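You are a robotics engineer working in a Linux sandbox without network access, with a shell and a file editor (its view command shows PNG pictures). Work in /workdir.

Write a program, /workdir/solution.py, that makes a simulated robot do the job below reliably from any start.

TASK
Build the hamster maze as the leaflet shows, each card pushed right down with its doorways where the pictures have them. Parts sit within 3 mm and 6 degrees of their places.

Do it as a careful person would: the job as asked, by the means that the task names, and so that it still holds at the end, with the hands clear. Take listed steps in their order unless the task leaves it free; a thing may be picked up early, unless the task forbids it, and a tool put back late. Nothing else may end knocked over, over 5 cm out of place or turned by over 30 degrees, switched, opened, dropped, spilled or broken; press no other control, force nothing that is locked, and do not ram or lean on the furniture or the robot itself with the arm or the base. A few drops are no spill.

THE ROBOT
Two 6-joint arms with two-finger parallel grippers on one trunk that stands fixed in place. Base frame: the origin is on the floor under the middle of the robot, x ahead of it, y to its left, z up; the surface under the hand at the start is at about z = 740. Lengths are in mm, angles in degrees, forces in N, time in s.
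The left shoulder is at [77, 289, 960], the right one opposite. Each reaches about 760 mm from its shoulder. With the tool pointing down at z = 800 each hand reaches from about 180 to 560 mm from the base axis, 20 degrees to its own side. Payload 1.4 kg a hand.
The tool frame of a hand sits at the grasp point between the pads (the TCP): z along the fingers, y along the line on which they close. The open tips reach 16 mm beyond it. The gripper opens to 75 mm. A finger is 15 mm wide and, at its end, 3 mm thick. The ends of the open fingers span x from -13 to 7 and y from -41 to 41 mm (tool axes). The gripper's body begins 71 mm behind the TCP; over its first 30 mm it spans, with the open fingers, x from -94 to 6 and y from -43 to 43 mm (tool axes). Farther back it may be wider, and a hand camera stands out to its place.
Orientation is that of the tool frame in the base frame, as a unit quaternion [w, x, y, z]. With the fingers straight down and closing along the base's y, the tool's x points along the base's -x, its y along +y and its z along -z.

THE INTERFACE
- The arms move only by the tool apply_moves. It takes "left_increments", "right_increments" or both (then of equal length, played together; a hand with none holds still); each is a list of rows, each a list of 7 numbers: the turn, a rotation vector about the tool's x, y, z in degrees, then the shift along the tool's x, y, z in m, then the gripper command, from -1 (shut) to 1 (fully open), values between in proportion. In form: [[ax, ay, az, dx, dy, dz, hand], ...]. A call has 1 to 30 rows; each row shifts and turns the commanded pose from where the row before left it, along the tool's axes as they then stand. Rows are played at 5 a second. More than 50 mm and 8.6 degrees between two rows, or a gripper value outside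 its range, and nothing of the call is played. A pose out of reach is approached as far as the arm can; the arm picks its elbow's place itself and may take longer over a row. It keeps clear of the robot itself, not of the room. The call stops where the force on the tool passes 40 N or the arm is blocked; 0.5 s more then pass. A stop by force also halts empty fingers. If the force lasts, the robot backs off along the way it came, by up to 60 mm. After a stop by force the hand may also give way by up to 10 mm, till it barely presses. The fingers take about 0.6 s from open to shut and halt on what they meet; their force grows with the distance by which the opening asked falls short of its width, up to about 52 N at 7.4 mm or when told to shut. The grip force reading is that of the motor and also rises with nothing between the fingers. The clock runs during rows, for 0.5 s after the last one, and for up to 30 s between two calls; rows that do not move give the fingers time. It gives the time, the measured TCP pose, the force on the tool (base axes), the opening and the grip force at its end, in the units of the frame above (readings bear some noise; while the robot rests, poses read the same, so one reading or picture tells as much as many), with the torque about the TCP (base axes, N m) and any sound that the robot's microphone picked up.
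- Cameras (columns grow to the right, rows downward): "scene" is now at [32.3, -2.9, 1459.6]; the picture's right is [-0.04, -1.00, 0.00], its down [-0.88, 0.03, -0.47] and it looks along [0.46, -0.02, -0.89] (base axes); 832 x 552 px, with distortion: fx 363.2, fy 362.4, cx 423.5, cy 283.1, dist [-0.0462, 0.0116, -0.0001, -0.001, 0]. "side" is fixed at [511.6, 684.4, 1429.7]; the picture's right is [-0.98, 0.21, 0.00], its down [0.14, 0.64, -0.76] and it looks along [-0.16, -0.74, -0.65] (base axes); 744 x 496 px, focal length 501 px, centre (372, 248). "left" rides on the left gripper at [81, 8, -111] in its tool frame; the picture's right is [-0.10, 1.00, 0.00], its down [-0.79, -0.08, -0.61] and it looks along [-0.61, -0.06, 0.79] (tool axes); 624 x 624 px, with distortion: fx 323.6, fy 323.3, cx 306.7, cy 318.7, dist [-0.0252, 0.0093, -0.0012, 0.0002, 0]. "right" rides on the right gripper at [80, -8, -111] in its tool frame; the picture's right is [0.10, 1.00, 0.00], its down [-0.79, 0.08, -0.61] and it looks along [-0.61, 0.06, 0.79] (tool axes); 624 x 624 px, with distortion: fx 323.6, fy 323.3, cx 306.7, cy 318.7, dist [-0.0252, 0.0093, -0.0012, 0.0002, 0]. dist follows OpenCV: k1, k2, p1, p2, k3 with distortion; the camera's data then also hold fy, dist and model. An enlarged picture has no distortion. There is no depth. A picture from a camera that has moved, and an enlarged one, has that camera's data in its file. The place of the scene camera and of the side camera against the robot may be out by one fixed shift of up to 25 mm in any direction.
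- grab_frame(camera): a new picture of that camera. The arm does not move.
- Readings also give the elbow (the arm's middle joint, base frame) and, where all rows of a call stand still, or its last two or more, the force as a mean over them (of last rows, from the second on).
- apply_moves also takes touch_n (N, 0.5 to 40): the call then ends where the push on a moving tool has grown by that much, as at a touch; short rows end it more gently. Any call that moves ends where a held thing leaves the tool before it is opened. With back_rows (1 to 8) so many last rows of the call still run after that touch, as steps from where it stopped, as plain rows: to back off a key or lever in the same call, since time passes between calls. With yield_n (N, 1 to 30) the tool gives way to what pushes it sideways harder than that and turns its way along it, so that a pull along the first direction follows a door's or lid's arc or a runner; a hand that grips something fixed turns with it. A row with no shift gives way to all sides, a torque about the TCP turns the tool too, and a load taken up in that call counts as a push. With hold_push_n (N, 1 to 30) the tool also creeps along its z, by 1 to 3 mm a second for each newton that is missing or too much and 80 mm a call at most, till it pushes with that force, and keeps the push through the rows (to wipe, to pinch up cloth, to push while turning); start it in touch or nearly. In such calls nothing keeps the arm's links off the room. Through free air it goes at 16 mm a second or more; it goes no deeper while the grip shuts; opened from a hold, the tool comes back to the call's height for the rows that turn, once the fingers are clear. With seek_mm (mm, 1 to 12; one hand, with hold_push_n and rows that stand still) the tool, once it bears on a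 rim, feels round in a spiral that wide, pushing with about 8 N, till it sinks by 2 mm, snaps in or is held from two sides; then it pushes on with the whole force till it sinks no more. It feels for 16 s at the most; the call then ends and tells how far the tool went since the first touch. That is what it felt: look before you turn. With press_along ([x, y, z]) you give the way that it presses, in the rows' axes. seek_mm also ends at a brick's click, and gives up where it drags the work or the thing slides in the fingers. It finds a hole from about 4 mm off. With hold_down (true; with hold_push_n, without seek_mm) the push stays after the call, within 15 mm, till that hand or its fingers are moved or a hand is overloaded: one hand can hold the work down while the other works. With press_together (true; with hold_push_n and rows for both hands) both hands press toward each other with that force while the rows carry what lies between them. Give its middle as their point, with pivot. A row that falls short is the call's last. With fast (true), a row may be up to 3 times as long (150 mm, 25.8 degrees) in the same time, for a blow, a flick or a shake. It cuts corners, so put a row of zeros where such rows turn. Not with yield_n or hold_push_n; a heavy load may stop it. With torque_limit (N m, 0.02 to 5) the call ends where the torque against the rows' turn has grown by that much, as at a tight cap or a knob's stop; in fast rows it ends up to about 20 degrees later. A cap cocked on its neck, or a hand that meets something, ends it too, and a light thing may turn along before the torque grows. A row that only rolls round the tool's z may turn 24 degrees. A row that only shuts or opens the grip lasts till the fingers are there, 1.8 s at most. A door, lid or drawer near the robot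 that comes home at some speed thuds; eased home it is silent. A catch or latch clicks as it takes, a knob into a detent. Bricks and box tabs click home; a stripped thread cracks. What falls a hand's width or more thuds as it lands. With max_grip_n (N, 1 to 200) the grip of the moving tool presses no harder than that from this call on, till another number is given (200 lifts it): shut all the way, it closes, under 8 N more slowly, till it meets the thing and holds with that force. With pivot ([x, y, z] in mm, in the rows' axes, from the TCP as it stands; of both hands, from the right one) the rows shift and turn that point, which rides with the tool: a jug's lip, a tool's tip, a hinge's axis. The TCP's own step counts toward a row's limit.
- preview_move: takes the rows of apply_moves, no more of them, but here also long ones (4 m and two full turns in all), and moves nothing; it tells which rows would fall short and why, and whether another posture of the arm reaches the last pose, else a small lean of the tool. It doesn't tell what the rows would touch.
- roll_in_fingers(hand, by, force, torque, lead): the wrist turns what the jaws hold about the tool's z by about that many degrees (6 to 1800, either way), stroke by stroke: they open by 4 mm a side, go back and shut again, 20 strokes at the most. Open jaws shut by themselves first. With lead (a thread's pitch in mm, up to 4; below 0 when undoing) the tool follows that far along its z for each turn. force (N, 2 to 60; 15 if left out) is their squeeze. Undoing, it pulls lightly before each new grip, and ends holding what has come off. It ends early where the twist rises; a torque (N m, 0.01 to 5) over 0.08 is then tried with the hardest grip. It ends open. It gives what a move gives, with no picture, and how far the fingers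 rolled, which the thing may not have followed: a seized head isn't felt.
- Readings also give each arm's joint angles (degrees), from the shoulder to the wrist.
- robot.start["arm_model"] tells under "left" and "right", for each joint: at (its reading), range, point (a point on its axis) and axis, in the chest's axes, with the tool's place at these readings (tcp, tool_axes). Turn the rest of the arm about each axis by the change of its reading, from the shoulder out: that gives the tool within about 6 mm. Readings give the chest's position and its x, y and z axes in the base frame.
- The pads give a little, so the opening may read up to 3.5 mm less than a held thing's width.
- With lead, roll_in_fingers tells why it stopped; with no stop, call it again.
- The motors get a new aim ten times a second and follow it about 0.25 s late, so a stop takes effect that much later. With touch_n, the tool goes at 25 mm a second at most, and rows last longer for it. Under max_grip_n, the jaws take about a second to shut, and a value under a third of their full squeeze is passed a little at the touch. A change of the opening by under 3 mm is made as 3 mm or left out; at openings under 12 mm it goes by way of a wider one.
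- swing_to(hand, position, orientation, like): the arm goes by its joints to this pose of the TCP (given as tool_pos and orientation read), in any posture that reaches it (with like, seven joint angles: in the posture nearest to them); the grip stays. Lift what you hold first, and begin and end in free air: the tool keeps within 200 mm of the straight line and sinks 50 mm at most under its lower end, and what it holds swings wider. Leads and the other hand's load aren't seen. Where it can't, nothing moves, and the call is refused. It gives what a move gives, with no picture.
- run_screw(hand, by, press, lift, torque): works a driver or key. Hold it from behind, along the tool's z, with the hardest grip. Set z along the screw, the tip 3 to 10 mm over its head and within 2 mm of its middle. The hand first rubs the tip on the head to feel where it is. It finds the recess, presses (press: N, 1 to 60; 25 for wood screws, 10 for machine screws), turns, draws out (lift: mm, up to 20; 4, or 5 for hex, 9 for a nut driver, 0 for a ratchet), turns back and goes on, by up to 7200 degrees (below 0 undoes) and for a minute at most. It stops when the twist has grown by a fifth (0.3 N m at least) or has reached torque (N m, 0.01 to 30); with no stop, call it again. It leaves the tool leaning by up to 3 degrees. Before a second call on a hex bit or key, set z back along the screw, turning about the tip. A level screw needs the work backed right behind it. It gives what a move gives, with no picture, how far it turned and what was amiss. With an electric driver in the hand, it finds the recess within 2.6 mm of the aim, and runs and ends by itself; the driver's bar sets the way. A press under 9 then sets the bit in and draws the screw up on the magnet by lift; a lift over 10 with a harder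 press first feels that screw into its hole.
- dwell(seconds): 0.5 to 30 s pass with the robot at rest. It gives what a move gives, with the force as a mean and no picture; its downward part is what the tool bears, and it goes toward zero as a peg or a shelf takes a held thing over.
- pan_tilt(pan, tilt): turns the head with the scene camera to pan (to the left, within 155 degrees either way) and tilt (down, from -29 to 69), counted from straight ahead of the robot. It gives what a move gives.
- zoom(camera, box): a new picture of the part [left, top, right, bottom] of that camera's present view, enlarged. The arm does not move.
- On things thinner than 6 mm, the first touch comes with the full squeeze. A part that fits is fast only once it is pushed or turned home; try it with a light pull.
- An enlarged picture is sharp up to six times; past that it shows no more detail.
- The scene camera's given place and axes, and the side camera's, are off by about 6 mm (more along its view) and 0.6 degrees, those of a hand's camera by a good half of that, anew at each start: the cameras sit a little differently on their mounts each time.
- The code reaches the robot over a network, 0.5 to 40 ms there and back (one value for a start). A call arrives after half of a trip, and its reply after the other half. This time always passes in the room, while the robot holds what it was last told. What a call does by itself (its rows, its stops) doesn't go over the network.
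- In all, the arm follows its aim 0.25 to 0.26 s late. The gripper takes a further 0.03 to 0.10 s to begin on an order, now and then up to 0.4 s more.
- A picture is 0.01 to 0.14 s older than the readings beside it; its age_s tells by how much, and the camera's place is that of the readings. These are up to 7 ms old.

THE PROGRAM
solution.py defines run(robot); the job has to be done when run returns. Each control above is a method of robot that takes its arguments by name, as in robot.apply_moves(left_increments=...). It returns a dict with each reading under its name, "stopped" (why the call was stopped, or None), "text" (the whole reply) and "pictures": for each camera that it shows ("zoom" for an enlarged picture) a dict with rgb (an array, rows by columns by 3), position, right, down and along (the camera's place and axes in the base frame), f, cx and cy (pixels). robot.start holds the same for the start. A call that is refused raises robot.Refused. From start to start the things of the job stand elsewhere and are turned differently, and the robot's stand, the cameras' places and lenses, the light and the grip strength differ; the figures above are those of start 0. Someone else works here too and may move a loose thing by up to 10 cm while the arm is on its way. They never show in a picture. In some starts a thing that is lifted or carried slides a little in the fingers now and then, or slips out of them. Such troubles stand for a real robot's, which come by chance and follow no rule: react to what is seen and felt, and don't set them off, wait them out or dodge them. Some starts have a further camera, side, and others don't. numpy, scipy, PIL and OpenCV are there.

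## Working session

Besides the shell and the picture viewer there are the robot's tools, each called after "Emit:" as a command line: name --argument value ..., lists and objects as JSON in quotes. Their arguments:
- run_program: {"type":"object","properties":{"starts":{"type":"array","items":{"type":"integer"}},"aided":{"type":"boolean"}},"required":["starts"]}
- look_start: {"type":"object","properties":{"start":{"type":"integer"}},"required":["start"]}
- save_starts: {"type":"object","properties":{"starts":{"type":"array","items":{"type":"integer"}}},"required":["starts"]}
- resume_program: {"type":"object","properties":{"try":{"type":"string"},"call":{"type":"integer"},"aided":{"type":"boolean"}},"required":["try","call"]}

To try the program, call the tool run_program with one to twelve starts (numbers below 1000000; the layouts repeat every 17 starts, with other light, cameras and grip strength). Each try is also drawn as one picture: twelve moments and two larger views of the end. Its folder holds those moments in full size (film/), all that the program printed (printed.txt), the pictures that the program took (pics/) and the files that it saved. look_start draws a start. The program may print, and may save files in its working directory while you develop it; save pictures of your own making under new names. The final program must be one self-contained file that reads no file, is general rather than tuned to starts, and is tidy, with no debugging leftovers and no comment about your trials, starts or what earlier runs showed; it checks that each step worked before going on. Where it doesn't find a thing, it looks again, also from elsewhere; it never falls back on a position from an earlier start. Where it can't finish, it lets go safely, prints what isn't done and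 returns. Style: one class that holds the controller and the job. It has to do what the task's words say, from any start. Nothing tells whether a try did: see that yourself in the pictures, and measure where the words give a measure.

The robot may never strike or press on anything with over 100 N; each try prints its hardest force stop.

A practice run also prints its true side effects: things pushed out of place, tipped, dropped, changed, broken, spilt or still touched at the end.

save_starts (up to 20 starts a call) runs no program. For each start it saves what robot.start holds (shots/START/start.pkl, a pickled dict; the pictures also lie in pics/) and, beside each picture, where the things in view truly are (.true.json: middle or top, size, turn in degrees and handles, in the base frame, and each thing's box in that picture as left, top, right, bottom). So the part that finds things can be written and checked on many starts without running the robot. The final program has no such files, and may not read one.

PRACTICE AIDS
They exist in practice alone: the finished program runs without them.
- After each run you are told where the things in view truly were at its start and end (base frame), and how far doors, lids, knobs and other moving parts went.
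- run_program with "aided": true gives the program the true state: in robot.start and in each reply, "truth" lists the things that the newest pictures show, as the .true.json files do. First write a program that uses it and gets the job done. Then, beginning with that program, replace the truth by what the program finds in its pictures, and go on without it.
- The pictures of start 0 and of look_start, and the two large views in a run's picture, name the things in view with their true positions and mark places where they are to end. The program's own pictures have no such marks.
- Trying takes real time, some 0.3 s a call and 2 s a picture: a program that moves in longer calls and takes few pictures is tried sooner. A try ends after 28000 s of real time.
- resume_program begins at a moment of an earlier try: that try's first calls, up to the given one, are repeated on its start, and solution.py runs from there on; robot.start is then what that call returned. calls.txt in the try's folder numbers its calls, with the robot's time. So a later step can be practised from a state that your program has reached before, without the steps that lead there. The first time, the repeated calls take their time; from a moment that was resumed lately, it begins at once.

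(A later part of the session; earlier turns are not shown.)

```bash
cd /workdir && cat L; ./Q 48 | head -12; ./L 48 | awk '$1>=70 && $1<=135' | cut -c1-210
```

```text
#!/bin/bash
# usage: ./L start  -> log of the newest run of that start
d=$(ls -d /workdir/runs/*_start$1 | tail -1); sed 's/array//g; s/np.float64//g; s/  */ /g; s/\[ /[/g; s/ \]/]/g' $d/log.txt

22 purple cup left 12.0 IN True 1.32
67 right hurdle left 3.9 IN True 2.16
127 left hurdle left 2.4 IN True 0.89
167 blue card left 1.5 IN True 
206 yellow card left 1.7 IN True 
247 pink card left 6.1 IN True 
289 white card right 5.2 SLID@334 IN(high) True 
340 orange card right 2.7 IN True 
377 green gate right 7.5 SLID@398 IN(high) True 
431 red gate right 11.1 IN True 
478 flag left 13.6 SLID@499 IN True 
 71 look left 0.91 937 [-0.31 -0.98 0.01 0.36 0.18 -0.04] [0.11 0.05 0.16 0.02]
 72 follow 0.95 162 1.0 [-0.03 -0.21 -0.06]
 74 look left 0.92 688 [-0.08 -0.1 -0.46 0.22 0.32 0.01] [0.1 0.05 0.17 0.02]
 75 follow 0.96 159 0.88 [0.34 0.22 0.14]
 79 look left 0.88 481 [-0.25 0.03 -0.68 0.22 0.41 0.08] [0.08 0.07 0.17 0.03]
 80 follow 0.9 151 0.69 [0.57 0.19 -0.02]
 82 at grasp [0.13 -0.21 0.79 0.01 -1.05 0.14]
 83 width 11.2
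 84 look left 0.87 655 [-0.63 -0.35 0.06 0.22 0.1 -0.02] [0.08 0.06 0.16 0.02]
 84 TRUE striped hurdle [-67. 316. 9.] yaw -60.0 tilt 0 foot 0.0
 85 gripped 0.86 73 [-0.07 -0.51 0.01 -0.32 0.19 0.67] [0.23 0.47 0.31 0.45 0.52 0.25] [0.29 0.36 -0.15 -0.06 0.19 0.73]
 85 gripped 0.85 73 [-0.06 -0.49 0.01 -0.42 0.35 0.74] [0.23 0.47 0.31 0.45 0.52 0.24] [0.28 0.37 -0.14 0.04 0.2 0.73]
 85 gripped 0.83 73 [-0.04 -0.5 0.01 -0.49 0.53 0.79] [0.23 0.47 0.31 0.45 0.54 0.25] [0.3 0.38 -0.14 0.13 0.18 0.71]
 87 look left 0.89 963 [-0.26 0.03 -0.08 0.09 0.02 -0.04] [0.09 0.05 0.15 0.02]
 87 held 0.84 72 [-0. 0.09 -0. -0.11 0. 0.07] slid 0.84 72 [0.01 -0.09 0.29] 0.24 
 87 TRUE held minus est [-0.1 0.77 0.12] tilt 0 est 1.12
 87 PLACE 3.2 [0. -93. 6.] [0. 0. 1.] True
 87 route 6 0.0 71
 90 look left 0.83 804 [0.49 -0.7 0.34 0. 0.31 0.] [0.1 0.06 0.05 0.04]
 93 overview 0.84 [-0.25 0.02 0.96 0.2 -0.06 0.05]
 94 side view scene 0.89 508 [0.48 0.22 -0.49 -0.08 0.09 -0.08] [0.17 0.05 0.31]
 94 closely 0.53 87 [-1.13 0.02 0.61 -0.1 -0.21 0.27] slid 0.52 62 [-0.13 -6.4 -3.57] 19.07 
 94 TRUE held minus est [4.44 -0.19 2.15] tilt 1 est 0.39
 98 look left 0.78 441 [0.67 0.75 -0.1 -0.07 0.2 -0.14] [0.07 0.04 0.04 0.06]
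 98 held 0.88 76 [0. 0.05 0. -0.1 0. 0.03] slid 0.86 74 [0.03 0.14 0.07] 0.32 
 98 TRUE held minus est [0.24 2.93 1.55] tilt 1 est 1.02
 98 hover [-0.22 1.3 2.6 -0.29 1.6 2.5] 8.93
 100 look left 0.79 436 [-0.16 0.25 0.4 -0.04 0.06 0.04] [0.08 0.04 0.05 0.06]
 100 held 0.9 78 [0. 0.04 0. -0.11 0. 0.09] slid 0.87 76 [0.02 0.12 0.08] 0.29 
 100 TRUE held minus est [0.39 2.2 1.3] tilt 1 est 0.76
 100 hover [0.33 0.37 2.59 0.11 1.28 2.51] 7.26
 101 look left 0.78 431 [-0.11 -0.11 0.2 -0.03 0.06 -0.14] [0.08 0.04 0.05 0.06]
 101 held 0.9 77 [0. 0.04 0. -0.11 0. 0.09] slid 0.88 76 [0.02 0.13 0.13] 0.38 
 101 TRUE held minus est [0.6 2.31 1.33] tilt 1 est 0.71
 101 hover [0.48 0.26 2.59 0.25 1.22 2.51] 7.19
 105 down [-0.49 -0.56 1.49 -0.04 0.42 -1.29]
 106 down [-0.98 -0.09 1.05 -0.37 0.27 0.33]
 107 down [-0.56 -0.18 -0.36 -0.04 0.05 0.2]
 107 IN right hurdle True
 110 route 1 0.0 14
 113 look left 0.82 882 [0.62 -0.49 0.37 0.23 0.24 -0.12] [0.06 0.06 0.06 0.02]
 113 TRUE striped hurdle [0. -90. 17.] yaw -90.0 tilt 5 foot 6.0
 114 examine right hurdle [0. -93. 15.] 0.71 107 0.5 [0.37 -90.67 15.] [0. 0. 1.] [(0.79, 0), (0.74, 180), (0.46, 90), (0.4, 90)]
 114 study [0.79 0.74 0.46 0.4]
 114 route 1 0.0 47
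 117 look left 0.89 1338 [0.83 -0.6 0.16 0.6 -0.07 0.01] [0.07 0.05 0.06 0.01]
 118 examine right hurdle [0.37 -90.67 15.] 0.9 104 1.0 [0.22 -90.88 15.] [0. 0. 1.] [(1.11, 0), (0.84, 180), (0.83, 139), (0.63, 158)]
 118 study [1.89 1.58 0.94 0.92]
 118 placed True 2.16
 118 route 1 0.0 67
 122 look left 0.85 1225 [0.85 -0.12 0.12 0.26 -0.11 -0.07] [0.06 0.05 0.14 0.01]
 123 examine left hurdle [-134.08 173.8 9.] 0.97 146 0.97 [-134.2 174.11 9.] [-0. 0. 1.] [(1.19, 0), (1.1, 180), (0.62, 57), (0.62, 36)]
 123 study [1.19 1.1 0.62 0.62]
 123 route 1 0.0 31
 126 look left 0.85 1148 [0.44 -0.17 -0.34 0.16 0.15 -0.04] [0.1 0.05 0.14 0.02]
 127 examine left hurdle [-134.2 174.11 9.] 0.92 149 1.0 [-134.11 174.14 9.] [-0. 0. 1.] [(1.15, 0), (1.0, 180), (0.8, 90), (0.79, 90)]
 127 study [2.33 2.1 1.04 1.04]
 127 PICK left hurdle left 2.4 width 12 span 12 gape 22 [0. -0. -1.] [-134.48 173.22 24.]
 128 route 1 0.0 7
 130 look left 0.89 838 [0.07 -0.72 0.18 0.26 0.03 -0.09] [0.09 0.04 0.14 0.02]
 131 follow 0.91 148 0.99 [-0.06 -0.55 0.02]
 134 look left 0.9 734 [0.25 -0.13 -0.3 0.11 0.1 -0.07] [0.07 0.04 0.13 0.02]
 135 follow 0.95 159 1.0 [0.33 0.06 -0.06]
```

```bash
cd /workdir && cat src/c_vision.py
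```

```text
# ---------------------------------------------------------------- pictures


def make_view(picture):
    """A picture with its lens; camera is the camera's pose, and screen what stands in its way."""
    left, _, right = np.linalg.svd(np.transpose([picture["right"], picture["down"], picture["along"]]))
    rgb = np.asarray(picture["rgb"], np.float32)
    camera = pose(picture["position"], left @ right)
    return Bag(rgb=rgb, smooth=cv2.GaussianBlur(rgb, (0, 0), 0.7), camera=camera, given=camera,
               focal=np.array([picture["f"], picture.get("fy", picture["f"])]), screen=shape(), maps={},
               centre=np.array([picture["cx"], picture["cy"]]) - 0.5, lens=np.array(picture.get("dist", [0] * 5), float))


def pixels(view, local):
    """Pixels of points given in the camera's axes."""
    depth = np.maximum(local[..., 2], 1e-3)
    x, y = np.clip(local[..., 0] / depth, -2, 2), np.clip(local[..., 1] / depth, -2, 2)
    k1, k2, p1, p2, k3 = view.lens
    r = x * x + y * y
    gain = 1 + r * (k1 + r * (k2 + r * k3))
    bent = [x * gain + 2 * p1 * x * y + p2 * (r + 2 * x * x), y * gain + p1 * (r + 2 * y * y) + 2 * p2 * x * y]
    return np.stack(bent, -1) * view.focal + view.centre


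def project(view, points):
    return pixels(view, apply(inv(view.camera), points))


def rays(view, spots):
    matrix = np.array([[view.focal[0], 0, view.centre[0]], [0, view.focal[1], view.centre[1]], [0, 0, 1]])
    flat = cv2.undistortPoints(np.reshape(spots, (-1, 1, 2)).astype(float), matrix, view.lens)[:, 0]
    return unit(np.c_[flat, np.ones(len(flat))] @ view.camera[:3, :3].T)


def on_level(view, spots, z):
    """Where the rays through pixels meet a level plane."""
    eye, along = view.camera[:3, 3], rays(view, spots)
    return eye + along * ((z - eye[2]) / np.minimum(along[:, 2], -1e-3))[:, None]


def within(view, spots, margin=4):
    return ((spots > margin) & (spots < np.array(view.rgb.shape[1::-1]) - 1 - margin)).all(-1)


def sample(image, spots):
    """Values of an image between its pixels."""
    flat = spots.reshape(-1, 2).astype(np.float32)
    padded = np.resize(flat, (len(flat) // 1024 + 1, 1024, 2))
    values = cv2.remap(image, padded, None, cv2.INTER_LINEAR, borderMode=cv2.BORDER_REPLICATE)
    return values.reshape(-1, *image.shape[2:])[:len(flat)].reshape(spots.shape[:-1] + image.shape[2:])


def in_sight(view, body, frame, limit=1500):
    """Edge samples of a shape at a pose that the view shows: points and runs in the shape's frame."""
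    eye = apply(inv(frame), view.camera[:3, 3])
    sight = unit(body.points - eye)
    across = np.cross(body.runs, sight)
    points = body.points + unit(across) * body.radii[:, None]
    chosen = np.nonzero(within(view, project(view, apply(frame, points))) & (np.linalg.norm(across, axis=1) > 0.2))[0]
    chosen = chosen[~hidden(view.camera[:3, 3], apply(frame, points[chosen]), view.screen, 0)]
    chosen = chosen[~hidden(eye, points[chosen], body)]
    if len(chosen) > limit:
        chosen = chosen[np.linspace(0, len(chosen) - 1, limit).astype(int)]
    return points[chosen], body.runs[chosen]


def traces(view, frame, points, runs):
    """Pixels of edge samples, and the normals of their edges in the picture."""
    spots = project(view, apply(frame, points))
    along = unit(project(view, apply(frame, points + runs * 0.5)) - spots)
    return spots, along[:, ::-1] * [1, -1]


def find_steps(view, spots, normals, reach):
    """Offsets along the normals to the likeliest step in colour, and how clear each is (0 to 1)."""
    offsets = np.arange(-np.ceil(reach) - 2, np.ceil(reach) + 2.1, 0.5 if reach < 5 else 1)
    step = offsets[1] - offsets[0]
    grid = (spots[:, None, None] + normals[:, None, None] * offsets[:, None, None]
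            + (normals[:, ::-1] * [1, -1])[:, None, None] * np.arange(-2, 3)[:, None])
    profile = sample(view.smooth, grid).mean(2)
    span = round(1 / step)
    change = profile[:, 2 * span:] - profile[:, :-2 * span]
    level = (profile[:, 2 * span:] + profile[:, :-2 * span]).mean(2) / 2
    strength = np.linalg.norm(change, axis=2) / np.sqrt(level + 15)
    offsets = offsets[span + 1:-span - 1]
    before, here, after = strength[:, :-2], strength[:, 1:-1], strength[:, 2:]
    peaks = (here > before) & (here >= after) & (np.abs(offsets) <= reach)
    clear = peaks * np.clip((here - 0.5) / 2.5, 0, 1)
    best = np.argmax(clear * here**0.3 * np.exp(-(offsets / reach)**2), 1)
    rows = np.arange(len(spots))
    before, here, after = before[rows, best], here[rows, best], after[rows, best]
    fine = np.clip((before - after) / (2 * (before + after - 2 * here) - 1e-9), -0.5, 0.5)
    return offsets[best] + fine * step, clear[rows, best]


def fit_edges(views, body, start, spread, reaches, pivot=(0, 0, 0), limit=1500):
    """Fit a shape's pose to the edges in pictures.

    spread is the doubt about the starting pose (three shifts, three turns about the pivot, in the shape's
    axes), and reaches are the search widths in pixels, round by round. Gives the pose, the share and
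    number of edge samples that were found in place, whether too few were in sight, and the doubt that is left.
    """
    anchor, step = start @ pose(pivot), np.zeros(6)
    prior = np.diag(1 / np.square(spread))
    frame, seen, last = start, [], np.full(6, np.inf)
    for reach in reaches:
        if np.abs(step - last).max() > 1:
            seen, last = [in_sight(view, body, frame, limit) for view in views], step.copy()
        slopes, misses, weights = [np.zeros((0, 6))], [np.zeros(0)], [np.zeros(0)]
        trials = [anchor @ nudge(step + 0.01 * axis) @ inv(pose(pivot)) for axis in np.eye(6)]
        for view, (points, runs) in zip(views, seen):
            if len(points):
                spots, normals = traces(view, frame, points, runs)
                offsets, clear = find_steps(view, spots, normals, reach)
                moves = np.array([project(view, apply(trial, points)) - spots for trial in trials])
                slopes.append(np.einsum("knj,nj->nk", moves, normals) / 0.01)
                misses.append(offsets)
                weights.append(clear)
        slopes, misses, weights = np.vstack(slopes), np.concatenate(misses), np.concatenate(weights)
        change, scale = np.zeros(6), max(0.5, reach / 4)
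        for width in (3 * scale, 2 * scale, scale, scale):
            trust = weights / (1 + ((misses - slopes @ change) / width)**2)**2 / (2 * scale)**2
            normal = slopes.T @ (slopes * trust[:, None]) + prior
            change = np.linalg.solve(normal, slopes.T @ (trust * misses) - prior @ step)
        step = step + change
        frame = anchor @ nudge(step) @ inv(pose(pivot))
    found = np.minimum(1, 2 * weights) * (np.abs(misses - slopes @ change) < reaches[-1] / 2)
    return Bag(pose=frame, share=found.sum() / max(1, len(found)), count=found.sum(), blind=len(found) < 25, step=step,
               doubt=np.sqrt(np.diag(np.linalg.inv(normal))))


def edge_maps(view, width):
    """For six directions of the normal, how near each pixel lies to such an edge (1 on it)."""
    if width in view.maps:
        return view.maps[width]
    dx, dy = (cv2.Sobel(view.smooth, cv2.CV_32F, *order) / 4 for order in ((1, 0), (0, 1)))
    xx, xy, yy = (cv2.blur((a * b).sum(2), (5, 5)) for a, b in ((dx, dx), (dx, dy), (dy, dy)))
    direction = np.arctan2(2 * xy, xx - yy) / 2
    strong = np.hypot(2 * xy, xx - yy) / (view.smooth.mean(2) + 15) > 4
    maps = []
    for k in range(6):
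        aligned = np.cos(2 * (direction - k * np.pi / 6)) > 0.6
        distance = cv2.distanceTransform((~(strong & aligned)).astype(np.uint8), cv2.DIST_L2, 3)
        maps.append(np.exp(-(np.minimum(distance, 50) / width)**2))
    view.maps[width] = np.array(maps)
    return view.maps[width]


def edge_scores(view, body, start, trials, width):
    """How well a shape's edges meet the picture's at each of many poses near a start (0 to 1)."""
    points, runs = in_sight(view, body, start, 350)
    if len(points) < 10:
        return np.zeros(len(trials))
    normals = traces(view, start, points, runs)[1]
    bins = np.round(np.arctan2(normals[:, 1], normals[:, 0]) / (np.pi / 6)).astype(int) % 6
    spots = pixels(view, carried(inv(view.camera) @ np.asarray(trials), points))
    inside = within(view, spots, 0)
    column, row = np.moveaxis(np.where(inside[..., None], np.round(spots), 0).astype(int), -1, 0)
    return np.where(inside, edge_maps(view, width)[bins, row, column], 0.3).mean(1)


def board_green(rgb):
    red, green, blue = np.moveaxis(rgb + 4, -1, 0)
    return (green > 1.04 * red) & (green > 0.98 * blue) & (blue > 0.55 * green) & (green < 2 * red) & (green > 25)


def plan_view(view, mask, z, low, high, cell):
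    """A mask as it falls on a level plane, between two corners; rows run along x and columns along y."""
    x, y = np.meshgrid(*(np.arange(a, b, cell) for a, b in zip(low, high)), indexing="ij")
    spots = project(view, np.stack([x, y, np.full(x.shape, z)], -1))
    return np.where(within(view, spots), sample(mask.astype(np.float32), spots), 0).astype(np.float32)


def board_poses(view, z):
    """Likely poses of the board in a picture, from its green around the maze."""
    cell, low = 6, (-100, -900)
    green = plan_view(view, board_green(view.smooth), z, low, (1100, 900), cell)
    x, y = np.meshgrid(np.arange(-330, 331, cell), np.arange(-480, 481, cell), indexing="ij")
    found = []
    for angle in range(-24, 25, 2):
        u, v = np.abs(np.moveaxis(apply(spin(2, -angle), np.stack([x, y, 0 * x], -1)), -1, 0)[:2])
        pattern = np.where((u < 150) & (v < 390), 1, -1.0 * ((u < 190) & (v < 430))) - 2 * ((u < 110) & (v < 120))
        _, score, _, (column, row) = cv2.minMaxLoc(cv2.matchTemplate(green, pattern.astype(np.float32), cv2.TM_CCORR))
        found.append((-score, angle, low[0] + 330 + row * cell, low[1] + 480 + column * cell))
    return [shift(x, y, z) @ spin(2, angle) for _, angle, x, y in sorted(found)[:3]]


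def search(view, body, start, trials, spread, width, pivot=(0, 0, 0), enough=0.75, count=4):
    """Fit a shape from the best few trial poses that differ; gives the best fit."""
    fits, tried = [], []
    for trial in np.asarray(trials)[np.argsort(-edge_scores(view, body, start, trials, width))]:
        if all(np.abs(gap(trial, other) / spread).max() > 0.5 for other in tried):
            tried.append(trial)
            fits.append(fit_edges([view], body, trial, spread, [2.5 * width, 1.5 * width, 5, 3, 2, 2], pivot, 800))
            if len(fits) == count or fits[-1].share > enough:
                break
    return max(fits, key=lambda fit: fit.share)


def likely_poses(view, body, anchor, covariance):
    """Poses of a shape that meet a picture best, drawn from a doubt about an anchor and narrowed round by round."""
    chance, steps = np.random.default_rng(0), np.zeros((1, 6))
    for share, width in ((1, 9), (0.4, 6), (0.15, 4)):
        scatter = chance.normal(size=(len(steps), 1800 // len(steps), 6)) @ np.linalg.cholesky(covariance).T
        steps = (steps[:, None] + share * scatter).reshape(-1, 6)
        trials = np.array([anchor @ nudge(step) @ inv(anchor) for step in steps])
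        best = np.argsort(-edge_scores(view, body, np.eye(4), trials, width))[:30]
        steps = steps[best]
    return trials[best]


def fit_kit(view, kit, tool, covariance):
    """The kit's pose in a hand's picture, given the doubt about the hand; a weak fit is tried again from round about."""
    doubt, pivot = np.sqrt(np.diag(covariance)), tool[:3, 3]
    spread = np.repeat([2 + 2 * doubt[:3].max(), 0.6 + 2 * doubt[3:].max()], 3)
    fits = [fit_edges([view], kit, np.eye(4), spread, [10, 6, 4, 3, 2, 2], pivot)]
    for wide in (1.2, 2):
        if max(fit.share for fit in fits) < 0.78:
            trials = likely_poses(view, kit, tool, wide**2 * (covariance + np.diag([9, 9, 9, 0.5, 0.5, 0.5])))
            fits.append(search(view, kit, np.eye(4), trials, np.maximum(spread, [8, 8, 8, 2, 2, 2]), 4, pivot, 0.78))
    for step in np.vstack([np.eye(3), -np.eye(3)]) * 4:
        best = max(fits, key=lambda fit: fit.share)
        if best.share < 0.78:
            fits.append(fit_edges([view], kit, pose(step) @ best.pose, spread + 2, [6, 5, 4, 3, 2, 2], pivot))
    return max(fits, key=lambda fit: fit.share)


def scale_at(view, point):
    """Pixels to the mm at a point."""
    return view.focal[0] / max(40, apply(inv(view.camera), point)[2])


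def reaches_at(scale, widest):
    """Search widths in pixels, round by round, from so many mm down."""
    return np.maximum(2, scale * np.geomspace(widest, 0.6, 6))


def wary(view, start, found, middle):
    """A found pose, less its shift from the start along a flat line of sight, which a picture tells poorly."""
    sight = unit(apply(start, middle) - view.camera[:3, 3])
    flat = unit(sight * [1, 1, 0])
    along = flat @ (apply(found, middle) - apply(start, middle))
    return pose(-flat * along * np.interp(-sight[2], [0.25, 0.6], [1, 0])) @ found


def fit_racked(view, part):
    """Fit a card or the flag in its rack, where it may lean to either side."""
    fits = [fit_edges([view], part.shape, part.pose @ spin(0, tilt), [1, 0.5, 0.2, 2, 0.1, 0.3], (6, 4, 3, 2, 2), part.middle)
            for tilt in RACK_TILTS]
    return max(fits, key=lambda fit: fit.share + 0.08 * (fit is fits[0]))


def cup_purple(view):
    red, green, blue = np.moveaxis(view.smooth + 4, -1, 0)
    return ((red > 1.2 * green) & (blue > 1.15 * green) & (blue > 0.62 * red) & (red > 24)).astype(np.float32)


def hurdle_paint(view):
    """The hurdles' orange (2) and their white (1), which is bluer than what lies round it."""
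    red, green, blue = np.moveaxis(view.smooth + 4, -1, 0)
    span = min(151, int(30 * scale_at(view, on_level(view, np.array(red.shape[::-1]) / 2, 0)[0])) | 1)
    around = cv2.morphologyEx(blue, cv2.MORPH_OPEN, np.ones((span, span), np.uint8))
    white = (blue > 1.25 * around) & (blue > 0.66 * red) & (red > 0.95 * green) & (blue > 60) & (green > 0.8 * blue)
    return np.maximum(white, 2 * ((red > 1.85 * green) & (green > 1.2 * blue) & (red > 50))).astype(np.float32)


def paint_map(view, part):
    if part.paint not in view.maps:
        view.maps[part.paint] = part.paint(view)
    return view.maps[part.paint]


def sightings(view, part, painted, low, high, count):
    """Points between two corners where the view shows the most of a part's paint that no known thing accounts for."""
    cell, level, eye = 2, 9, view.camera[:3, 3]
    plan = cv2.morphologyEx(plan_view(view, paint_map(view, part), level, low, high, cell), cv2.MORPH_OPEN, np.ones((2, 2), np.uint8))
    cells = np.argwhere(plan > 0)
    points = np.c_[cells * cell + low, np.full(len(cells), level)]
    on_board, on_table = (eye + (points - eye) * (z - eye[2]) / (level - eye[2]) for z in (0, TABLE))
    on_label = (np.abs(on_board[:, :2] - [-136, 310]) < [13, 64]).all(1)
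    plan[tuple(cells[on_label].T)] *= np.where(plan[tuple(cells[on_label].T)] > 1.2, 1, 0.15)
    plan[tuple(cells[hidden(eye, points, view.screen, 2) | hidden(eye, on_table, painted, 3)].T)] = 0
    density, found = cv2.GaussianBlur(plan, (0, 0), 9 / cell), []
    while len(found) < count and density.max() > 0.1:
        row, column = np.unravel_index(density.argmax(), density.shape)
        found.append(np.array([low[0] + row * cell, low[1] + column * cell, level]))
        cv2.circle(density, (int(column), int(row)), 26 // cell, 0, -1)
    return found


def paint_cover(view, part, points):
    """Share of some points that show a part's paint."""
    spots = project(view, points)
    return np.where(within(view, spots, 0), np.minimum(1, sample(paint_map(view, part), spots)), 0.3).mean(-1)


def can_rest(part, frames, relief, give):
    """At which of some poses a part would stay: not sunk into anything, and borne all round its middle."""
    points = carried(frames, part.skin)
    result = headroom(relief, points, -3).min(1) > -give
    touching = headroom(relief, points[result], 3) < give
    around = np.array([spin(2, angle)[:3, 0] for angle in range(0, 360, 45)]).T
    spans = (points[result] - carried(frames[result], part.middle[None])) @ around
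    result[result] = np.where(touching[..., None], spans, -9).max(1).min(1) > -1
    return result


def locate(view, part, point, relief):
    """The poses that a loose part seen about a point may have, best first, from all the ways in which it can rest."""
    spot, scale, trials = project(view, point), scale_at(view, point), []
    grid = np.array([shift(x, y) for x in range(-14, 15, 2) for y in range(-14, 15, 2)])
    for rest, level in itertools.product(part.rests, (TABLE, 0, FLOOR)):
        start = pose(on_level(view, spot, level - apply(rest, part.skin)[:, 2].min())[0]) @ rest
        borne = part.skin[apply(rest, part.skin)[:, 2].argmin()] if leaning(part, rest) else part.middle
        below = carried(grid @ start, borne[None])[:, 0] * [1, 1, 0] + [0, 0, level]
        frames = (grid @ start)[(headroom(relief, below, 3) < 1) & (headroom(relief, below, -3) > -1)]
        frames = frames[can_rest(part, frames, relief, 2)] if len(frames) else frames
        if len(frames):
            scores = edge_scores(view, part.shape, start, frames, round(1 + 1.2 * scale))
            scores += 0.5 * paint_cover(view, part, carried(frames, part.core))
            trials.append((scores.max() - 0.1 * leaning(part, rest), frames[scores.argmax()]))
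    trials = distinct(part, [Bag(score=score, pose=frame) for score, frame in trials], 9, 12)
    fits = [refine(view, part, trial.pose, 3) for trial in trials]
    fits += [] if part.pose is None else [refine(view, part, part.pose, 3)]
    flip = pose(part.middle) @ spin(0, 180) @ pose(-part.middle)
    fits += [refine(view, part, fit.pose @ flip, 2) for fit in distinct(part, fits, 6, 2)]
    fits = [polish(view, part, fit) for fit in distinct(part, fits, 6, 5)]
    for fit in fits:
        fit.score -= 0.2 * (not can_rest(part, fit.pose[None], relief, 2.5)[0]) + part.rarely_upturned * (fit.pose[2, 2] < -0.9)
    return distinct(part, fits, 6, 4)


def distinct(part, fits, apart, count):
    """The best few of some fits whose poses are so many mm apart."""
    kept = []
    for fit in sorted(fits, key=lambda fit: -fit.score):
        if len(kept) < count and all(unlike(part, fit.pose, other.pose) > apart for other in kept):
            kept.append(fit)
    return kept


def leaning(part, frame):
    """Whether a part at a pose lies on none of its faces."""
    return np.abs((frame @ part.twins)[:, 2, :3]).max() < np.cos(np.radians(6))


def laid_flat(view, part, frame):
    """A nearly flat pose made quite flat, and moved along the line of sight onto the nearest level."""
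    frame = max(frame @ part.twins, key=lambda twin: np.abs(twin[2, :3]).max())
    middle, up = apply(frame, part.middle), frame[:3, :3] @ np.round(frame[2, :3])
    flat = pose(rotation=turn(np.degrees(np.cross(up, (0, 0, 1)))) @ frame[:3, :3]) @ pose(-part.middle)
    height = -apply(flat, part.skin)[:, 2].min()
    level = min((TABLE, 0, FLOOR), key=lambda level: abs(level + height - middle[2]))
    return pose(on_level(view, project(view, middle), level + height)[0]) @ flat


def unlike(part, frame, other):
    """The most by which a part's points differ between two poses, in mm."""
    return np.linalg.norm(carried(frame @ part.twins, part.skin) - apply(other, part.skin), axis=-1).max(1).min()


def refine(view, part, start, doubt):
    """Fit a loose part near a pose; one that lies flat stays so. The score also counts its paint."""
    middle = pose(apply(start, part.middle))
    body, scale = moved(inv(middle) @ start, part.shape), scale_at(view, middle[:3, 3])
    free = leaning(part, start)
    spread = np.array([1, 1, 1, 3, 3, 3] if free else [1, 1, 0.1, 0.05, 0.05, 3]) * doubt
    fit = fit_edges([view], body, middle, spread, reaches_at(scale, 1.2 * doubt))
    fit.pose = middle @ nudge(fit.step * (1 if free else [1, 1, 0, 0, 0, 1])) @ inv(middle) @ start
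    if free and not leaning(part, fit.pose):
        return refine(view, part, laid_flat(view, part, fit.pose), 1.5)
    core = apply(fit.pose, part.core)
    core = core[~hidden(view.camera[:3, 3], core, view.screen)]
    fit.cover = paint_cover(view, part, core) if len(core) else 0
    fit.score = fit.share * fit.count / (fit.count + 12) + 0.3 * fit.cover - 0.1 * free
    return fit


def polish(view, part, fit):
    """Try a weak fit again from all round, as it may have caught on the wrong edges."""
    starts = [shift(*spin(2, angle)[:2, 0] * 2.5) @ fit.pose for angle in range(0, 360, 60) if fit.share < 0.75]
    return max([fit] + [refine(view, part, start, 1.5) for start in starts], key=lambda fit: fit.score)
```

```bash
cd /workdir && cat dev/v.py; cat dev/lib.py; python3 dev/v.py 48 94 90 98
```

```text
# usage: v.py start n1 n2 ... : overlays of looks at those call numbers
import sys;A=sys.argv[1:]
exec(open('/workdir/dev/lib.py').read())
run=sorted(glob.glob('/workdir/runs/*_start'+A[0]))[-1] if not A[0].startswith('runs') else A[0]
K,T=pickle.load(open(run+'/log.pkl','rb'));fs=sorted(f for f in glob.glob(run+'/pics/*.png') if '/000_' not in f);parts=kit_parts();ims=[]
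for a in A[1:]:
    n,*z=a.split(':');k=min(K,key=lambda k:abs(k['n']-int(n)));v=make_view(loadpic(fs[k['pic']-1]));v.camera=k['camera'];zoom=float(z[0]) if z else 1
    if len(z)>1: im=cv2.resize(v.rgb[:,:,::-1].astype(np.uint8),None,fx=zoom,fy=zoom,interpolation=cv2.INTER_CUBIC)
    else:
      im=overlay(v,joined([maze_shape(),board_shape()]),np.eye(4),k=zoom,col=(255,255,0))
      for i,(p,P) in enumerate(zip(parts,k['poses'])):
        if i==k['held']: P=k['tool']@k['hold']
        if P is not None and (p.loose or i==k['held']): overlay(v,p.shape,P,im,(0,255,0),zoom)
    c=np.clip((project(v,apply(k['tool'],[0,0,12]))*zoom).astype(int),312,np.array(im.shape[1::-1])-312);im=im[c[1]-312:c[1]+312,c[0]-312:c[0]+312].copy()
    cv2.putText(im,str(k['n']),(5,25),0,.8,(0,0,255),2);ims.append(im)
sheet(ims,min(3,len(ims)),w=520 if len(ims)>2 else None)
import glob,pickle,json,time,sys
_s=''.join(open(_f).read() for _f in sorted(glob.glob('/workdir/src/[a-y]*_*.py')));open('/tmp/all.py','w').write(_s);exec(compile(_s,'/tmp/all.py','exec'))
np.set_printoptions(precision=2,suppress=True,linewidth=190)
def loadpic(path):
    path=path.replace('.png','').replace('.json','')
    d=json.load(open(path+'.json'));d['rgb']=cv2.imread(path+'.png')[:,:,::-1].copy()
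    return d
LAY=[(373,-40),(373,60),(473,10),(423,10),(373,-40),(473,60),(473,110),(423,10),(373,60),(523,-40),(373,110),(473,-40),(373,160),(423,60),(423,110),(423,160),(423,160)]
def overlay(view,body,frame,im=None,col=(255,0,255),k=1):
    if im is None: im=cv2.resize(view.rgb[:,:,::-1].astype(np.uint8),None,fx=k,fy=k,interpolation=cv2.INTER_CUBIC)
    P,T=in_sight(view,body,frame,9999)
    if len(P):
      for a,b in zip(project(view,apply(frame,P-T*.7)),project(view,apply(frame,P+T*.7))): cv2.line(im,tuple((((a+.5)*k-.5)*16).astype(int)),tuple((((b+.5)*k-.5)*16).astype(int)),col,1,16,4)
    return im
def sheet(ims,n,path='/tmp/a.png',w=None):
    if w: ims=[cv2.resize(i,(w,round(w*ims[0].shape[0]/ims[0].shape[1])),interpolation=cv2.INTER_AREA) for i in ims]
    ims=list(ims)+[np.zeros_like(ims[0])]*(-len(ims)%n)
    cv2.imwrite(path,np.vstack([np.hstack(ims[i:i+n]) for i in range(0,len(ims),n)]))
def rpose(r,h):
    q=r[h+'_orientation'];return pose(r[h+'_tool_pos'],Rotation.from_quat([*q[1:],q[0]]).as_matrix())
def fullkit():
    L=[maze_shape(),board_shape()]
    for y,d in((190,(-93,31,93)),(252,(-93,-31,93))): L.append(moved(shift(15,y),card_shape(121,56,d,(-62,0,62))))
    for y,d in((-180,(-62,)),(-232,(-62,62)),(-284,(0,62))): L.append(moved(shift(35,y),card_shape(90,56,d,(),(-31,31))))
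    for x in(0,75): L.append(moved(shift(x,-345)@spin(2,-90),card_shape(24,76)))
    L.append(moved(shift(100,345)@spin(2,-90),flag_shape()))
    return joined(L)
def coarse(v,K,F,pivot):
    eye=v.camera
    g=np.arange(-7.5,7.6,1.25)
    tr=[eye@nudge(np.array([0,0,0,a,b,c]))@inv(eye)@F for a in g for b in g for c in np.arange(-6,6.1,2)]
    rk=rank_poses(v,K,F,tr,5);best=None;used=[]
    for T in rk:
        if any(np.abs(gap(T,U)[3:]).max()<1.5 for U in used): continue
        used.append(T)
        f=fit_edges([v],K,T,[15,15,15,3,3,3],[14,10,7,5,3,2,2],apply(inv(F),pivot),700)
        if best is None or f.share>best.share: best=f;best.n=len(used)
        if len(used)>=5 or best.share>.6: break
    return best
def load_data(run):
    D=pickle.load(open(run+'/data.pkl','rb'));fs=sorted(f for f in glob.glob(run+'/pics/*.png') if '/000_' not in f)
    n=int(run.split('start')[1]);cx,cy=LAY[n%17]
    for t in D['things']: t['p']=np.array(t['centre'])-[cx,cy,757]
    for v in D['views']:
        v['file']=fs[v['pic']-1]
    D['n']=n;D['room']=Bag(**D['room']);return D
def data_view(v):
    w=make_view(loadpic(v['file']));w.camera=v['camera'];w.screen=Bag(**v['screen']);return w
DATA=sorted(glob.glob('/workdir/runs/01[34]_start*'))
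class Run:
    def __init__(s,name):
        s.dir=sorted(glob.glob('/workdir/runs/*_start'+name))[-1] if not name.startswith('runs') else '/workdir/'+name
        s.K,s.T=pickle.load(open(s.dir+'/log.pkl','rb'))[:2];fs=sorted(f for f in glob.glob(s.dir+'/pics/*.png') if '/000_' not in f)
        s.files=dict(zip([int(l.split()[0]) for l in open(s.dir+'/calls.txt') if l.split()[-1] in('grab_frame','zoom')],fs))
    def view(s,n,without=None):
        """the picture of call n (look or hand zoom) with corrected camera; screen = hand + scenery"""
        n=min(s.files,key=lambda m:abs(m-n));k=[k for k in s.K if k['n']<=n][-1];base=make_view(loadpic(s.files[k['n']]));v=make_view(loadpic(s.files[n]))
        v.camera=k['camera']@inv(base.given)@v.given;v.k=k;parts=kit_parts();v.parts=parts;v.n=n
        v.scen=solid(joined([maze_shape(),board_shape()]+[moved(P,p.shape) for i,(p,P) in enumerate(zip(parts,k['poses'])) if P is not None and i!=without and i!=k['held']]))
        v.screen=joined([moved(k['tool'],hand_shape(k['width'])),v.scen]);return v
def crop(v,body,frame,mid,k=2,r=200,label=''):
    im=overlay(v,body,frame,k=k,col=(0,255,0));c=(project(v,apply(frame,mid))*k).astype(int);im=np.pad(im,((r,r),(r,r),(0,0)));im=im[c[1]:c[1]+2*r,c[0]:c[0]+2*r].copy();cv2.putText(im,label,(5,22),0,.6,(0,0,255),2);return im
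```

View /tmp/a.png

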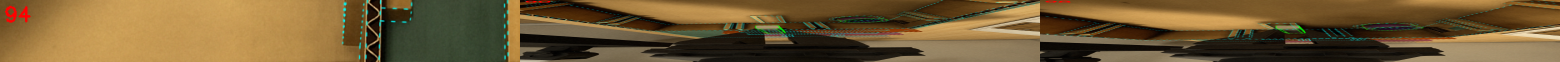

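```bash
cd /workdir && python3 dev/v.py 48 94:1.5 94:1.5:r 90:1.5 98:1.5
```

```text
(no output)
```

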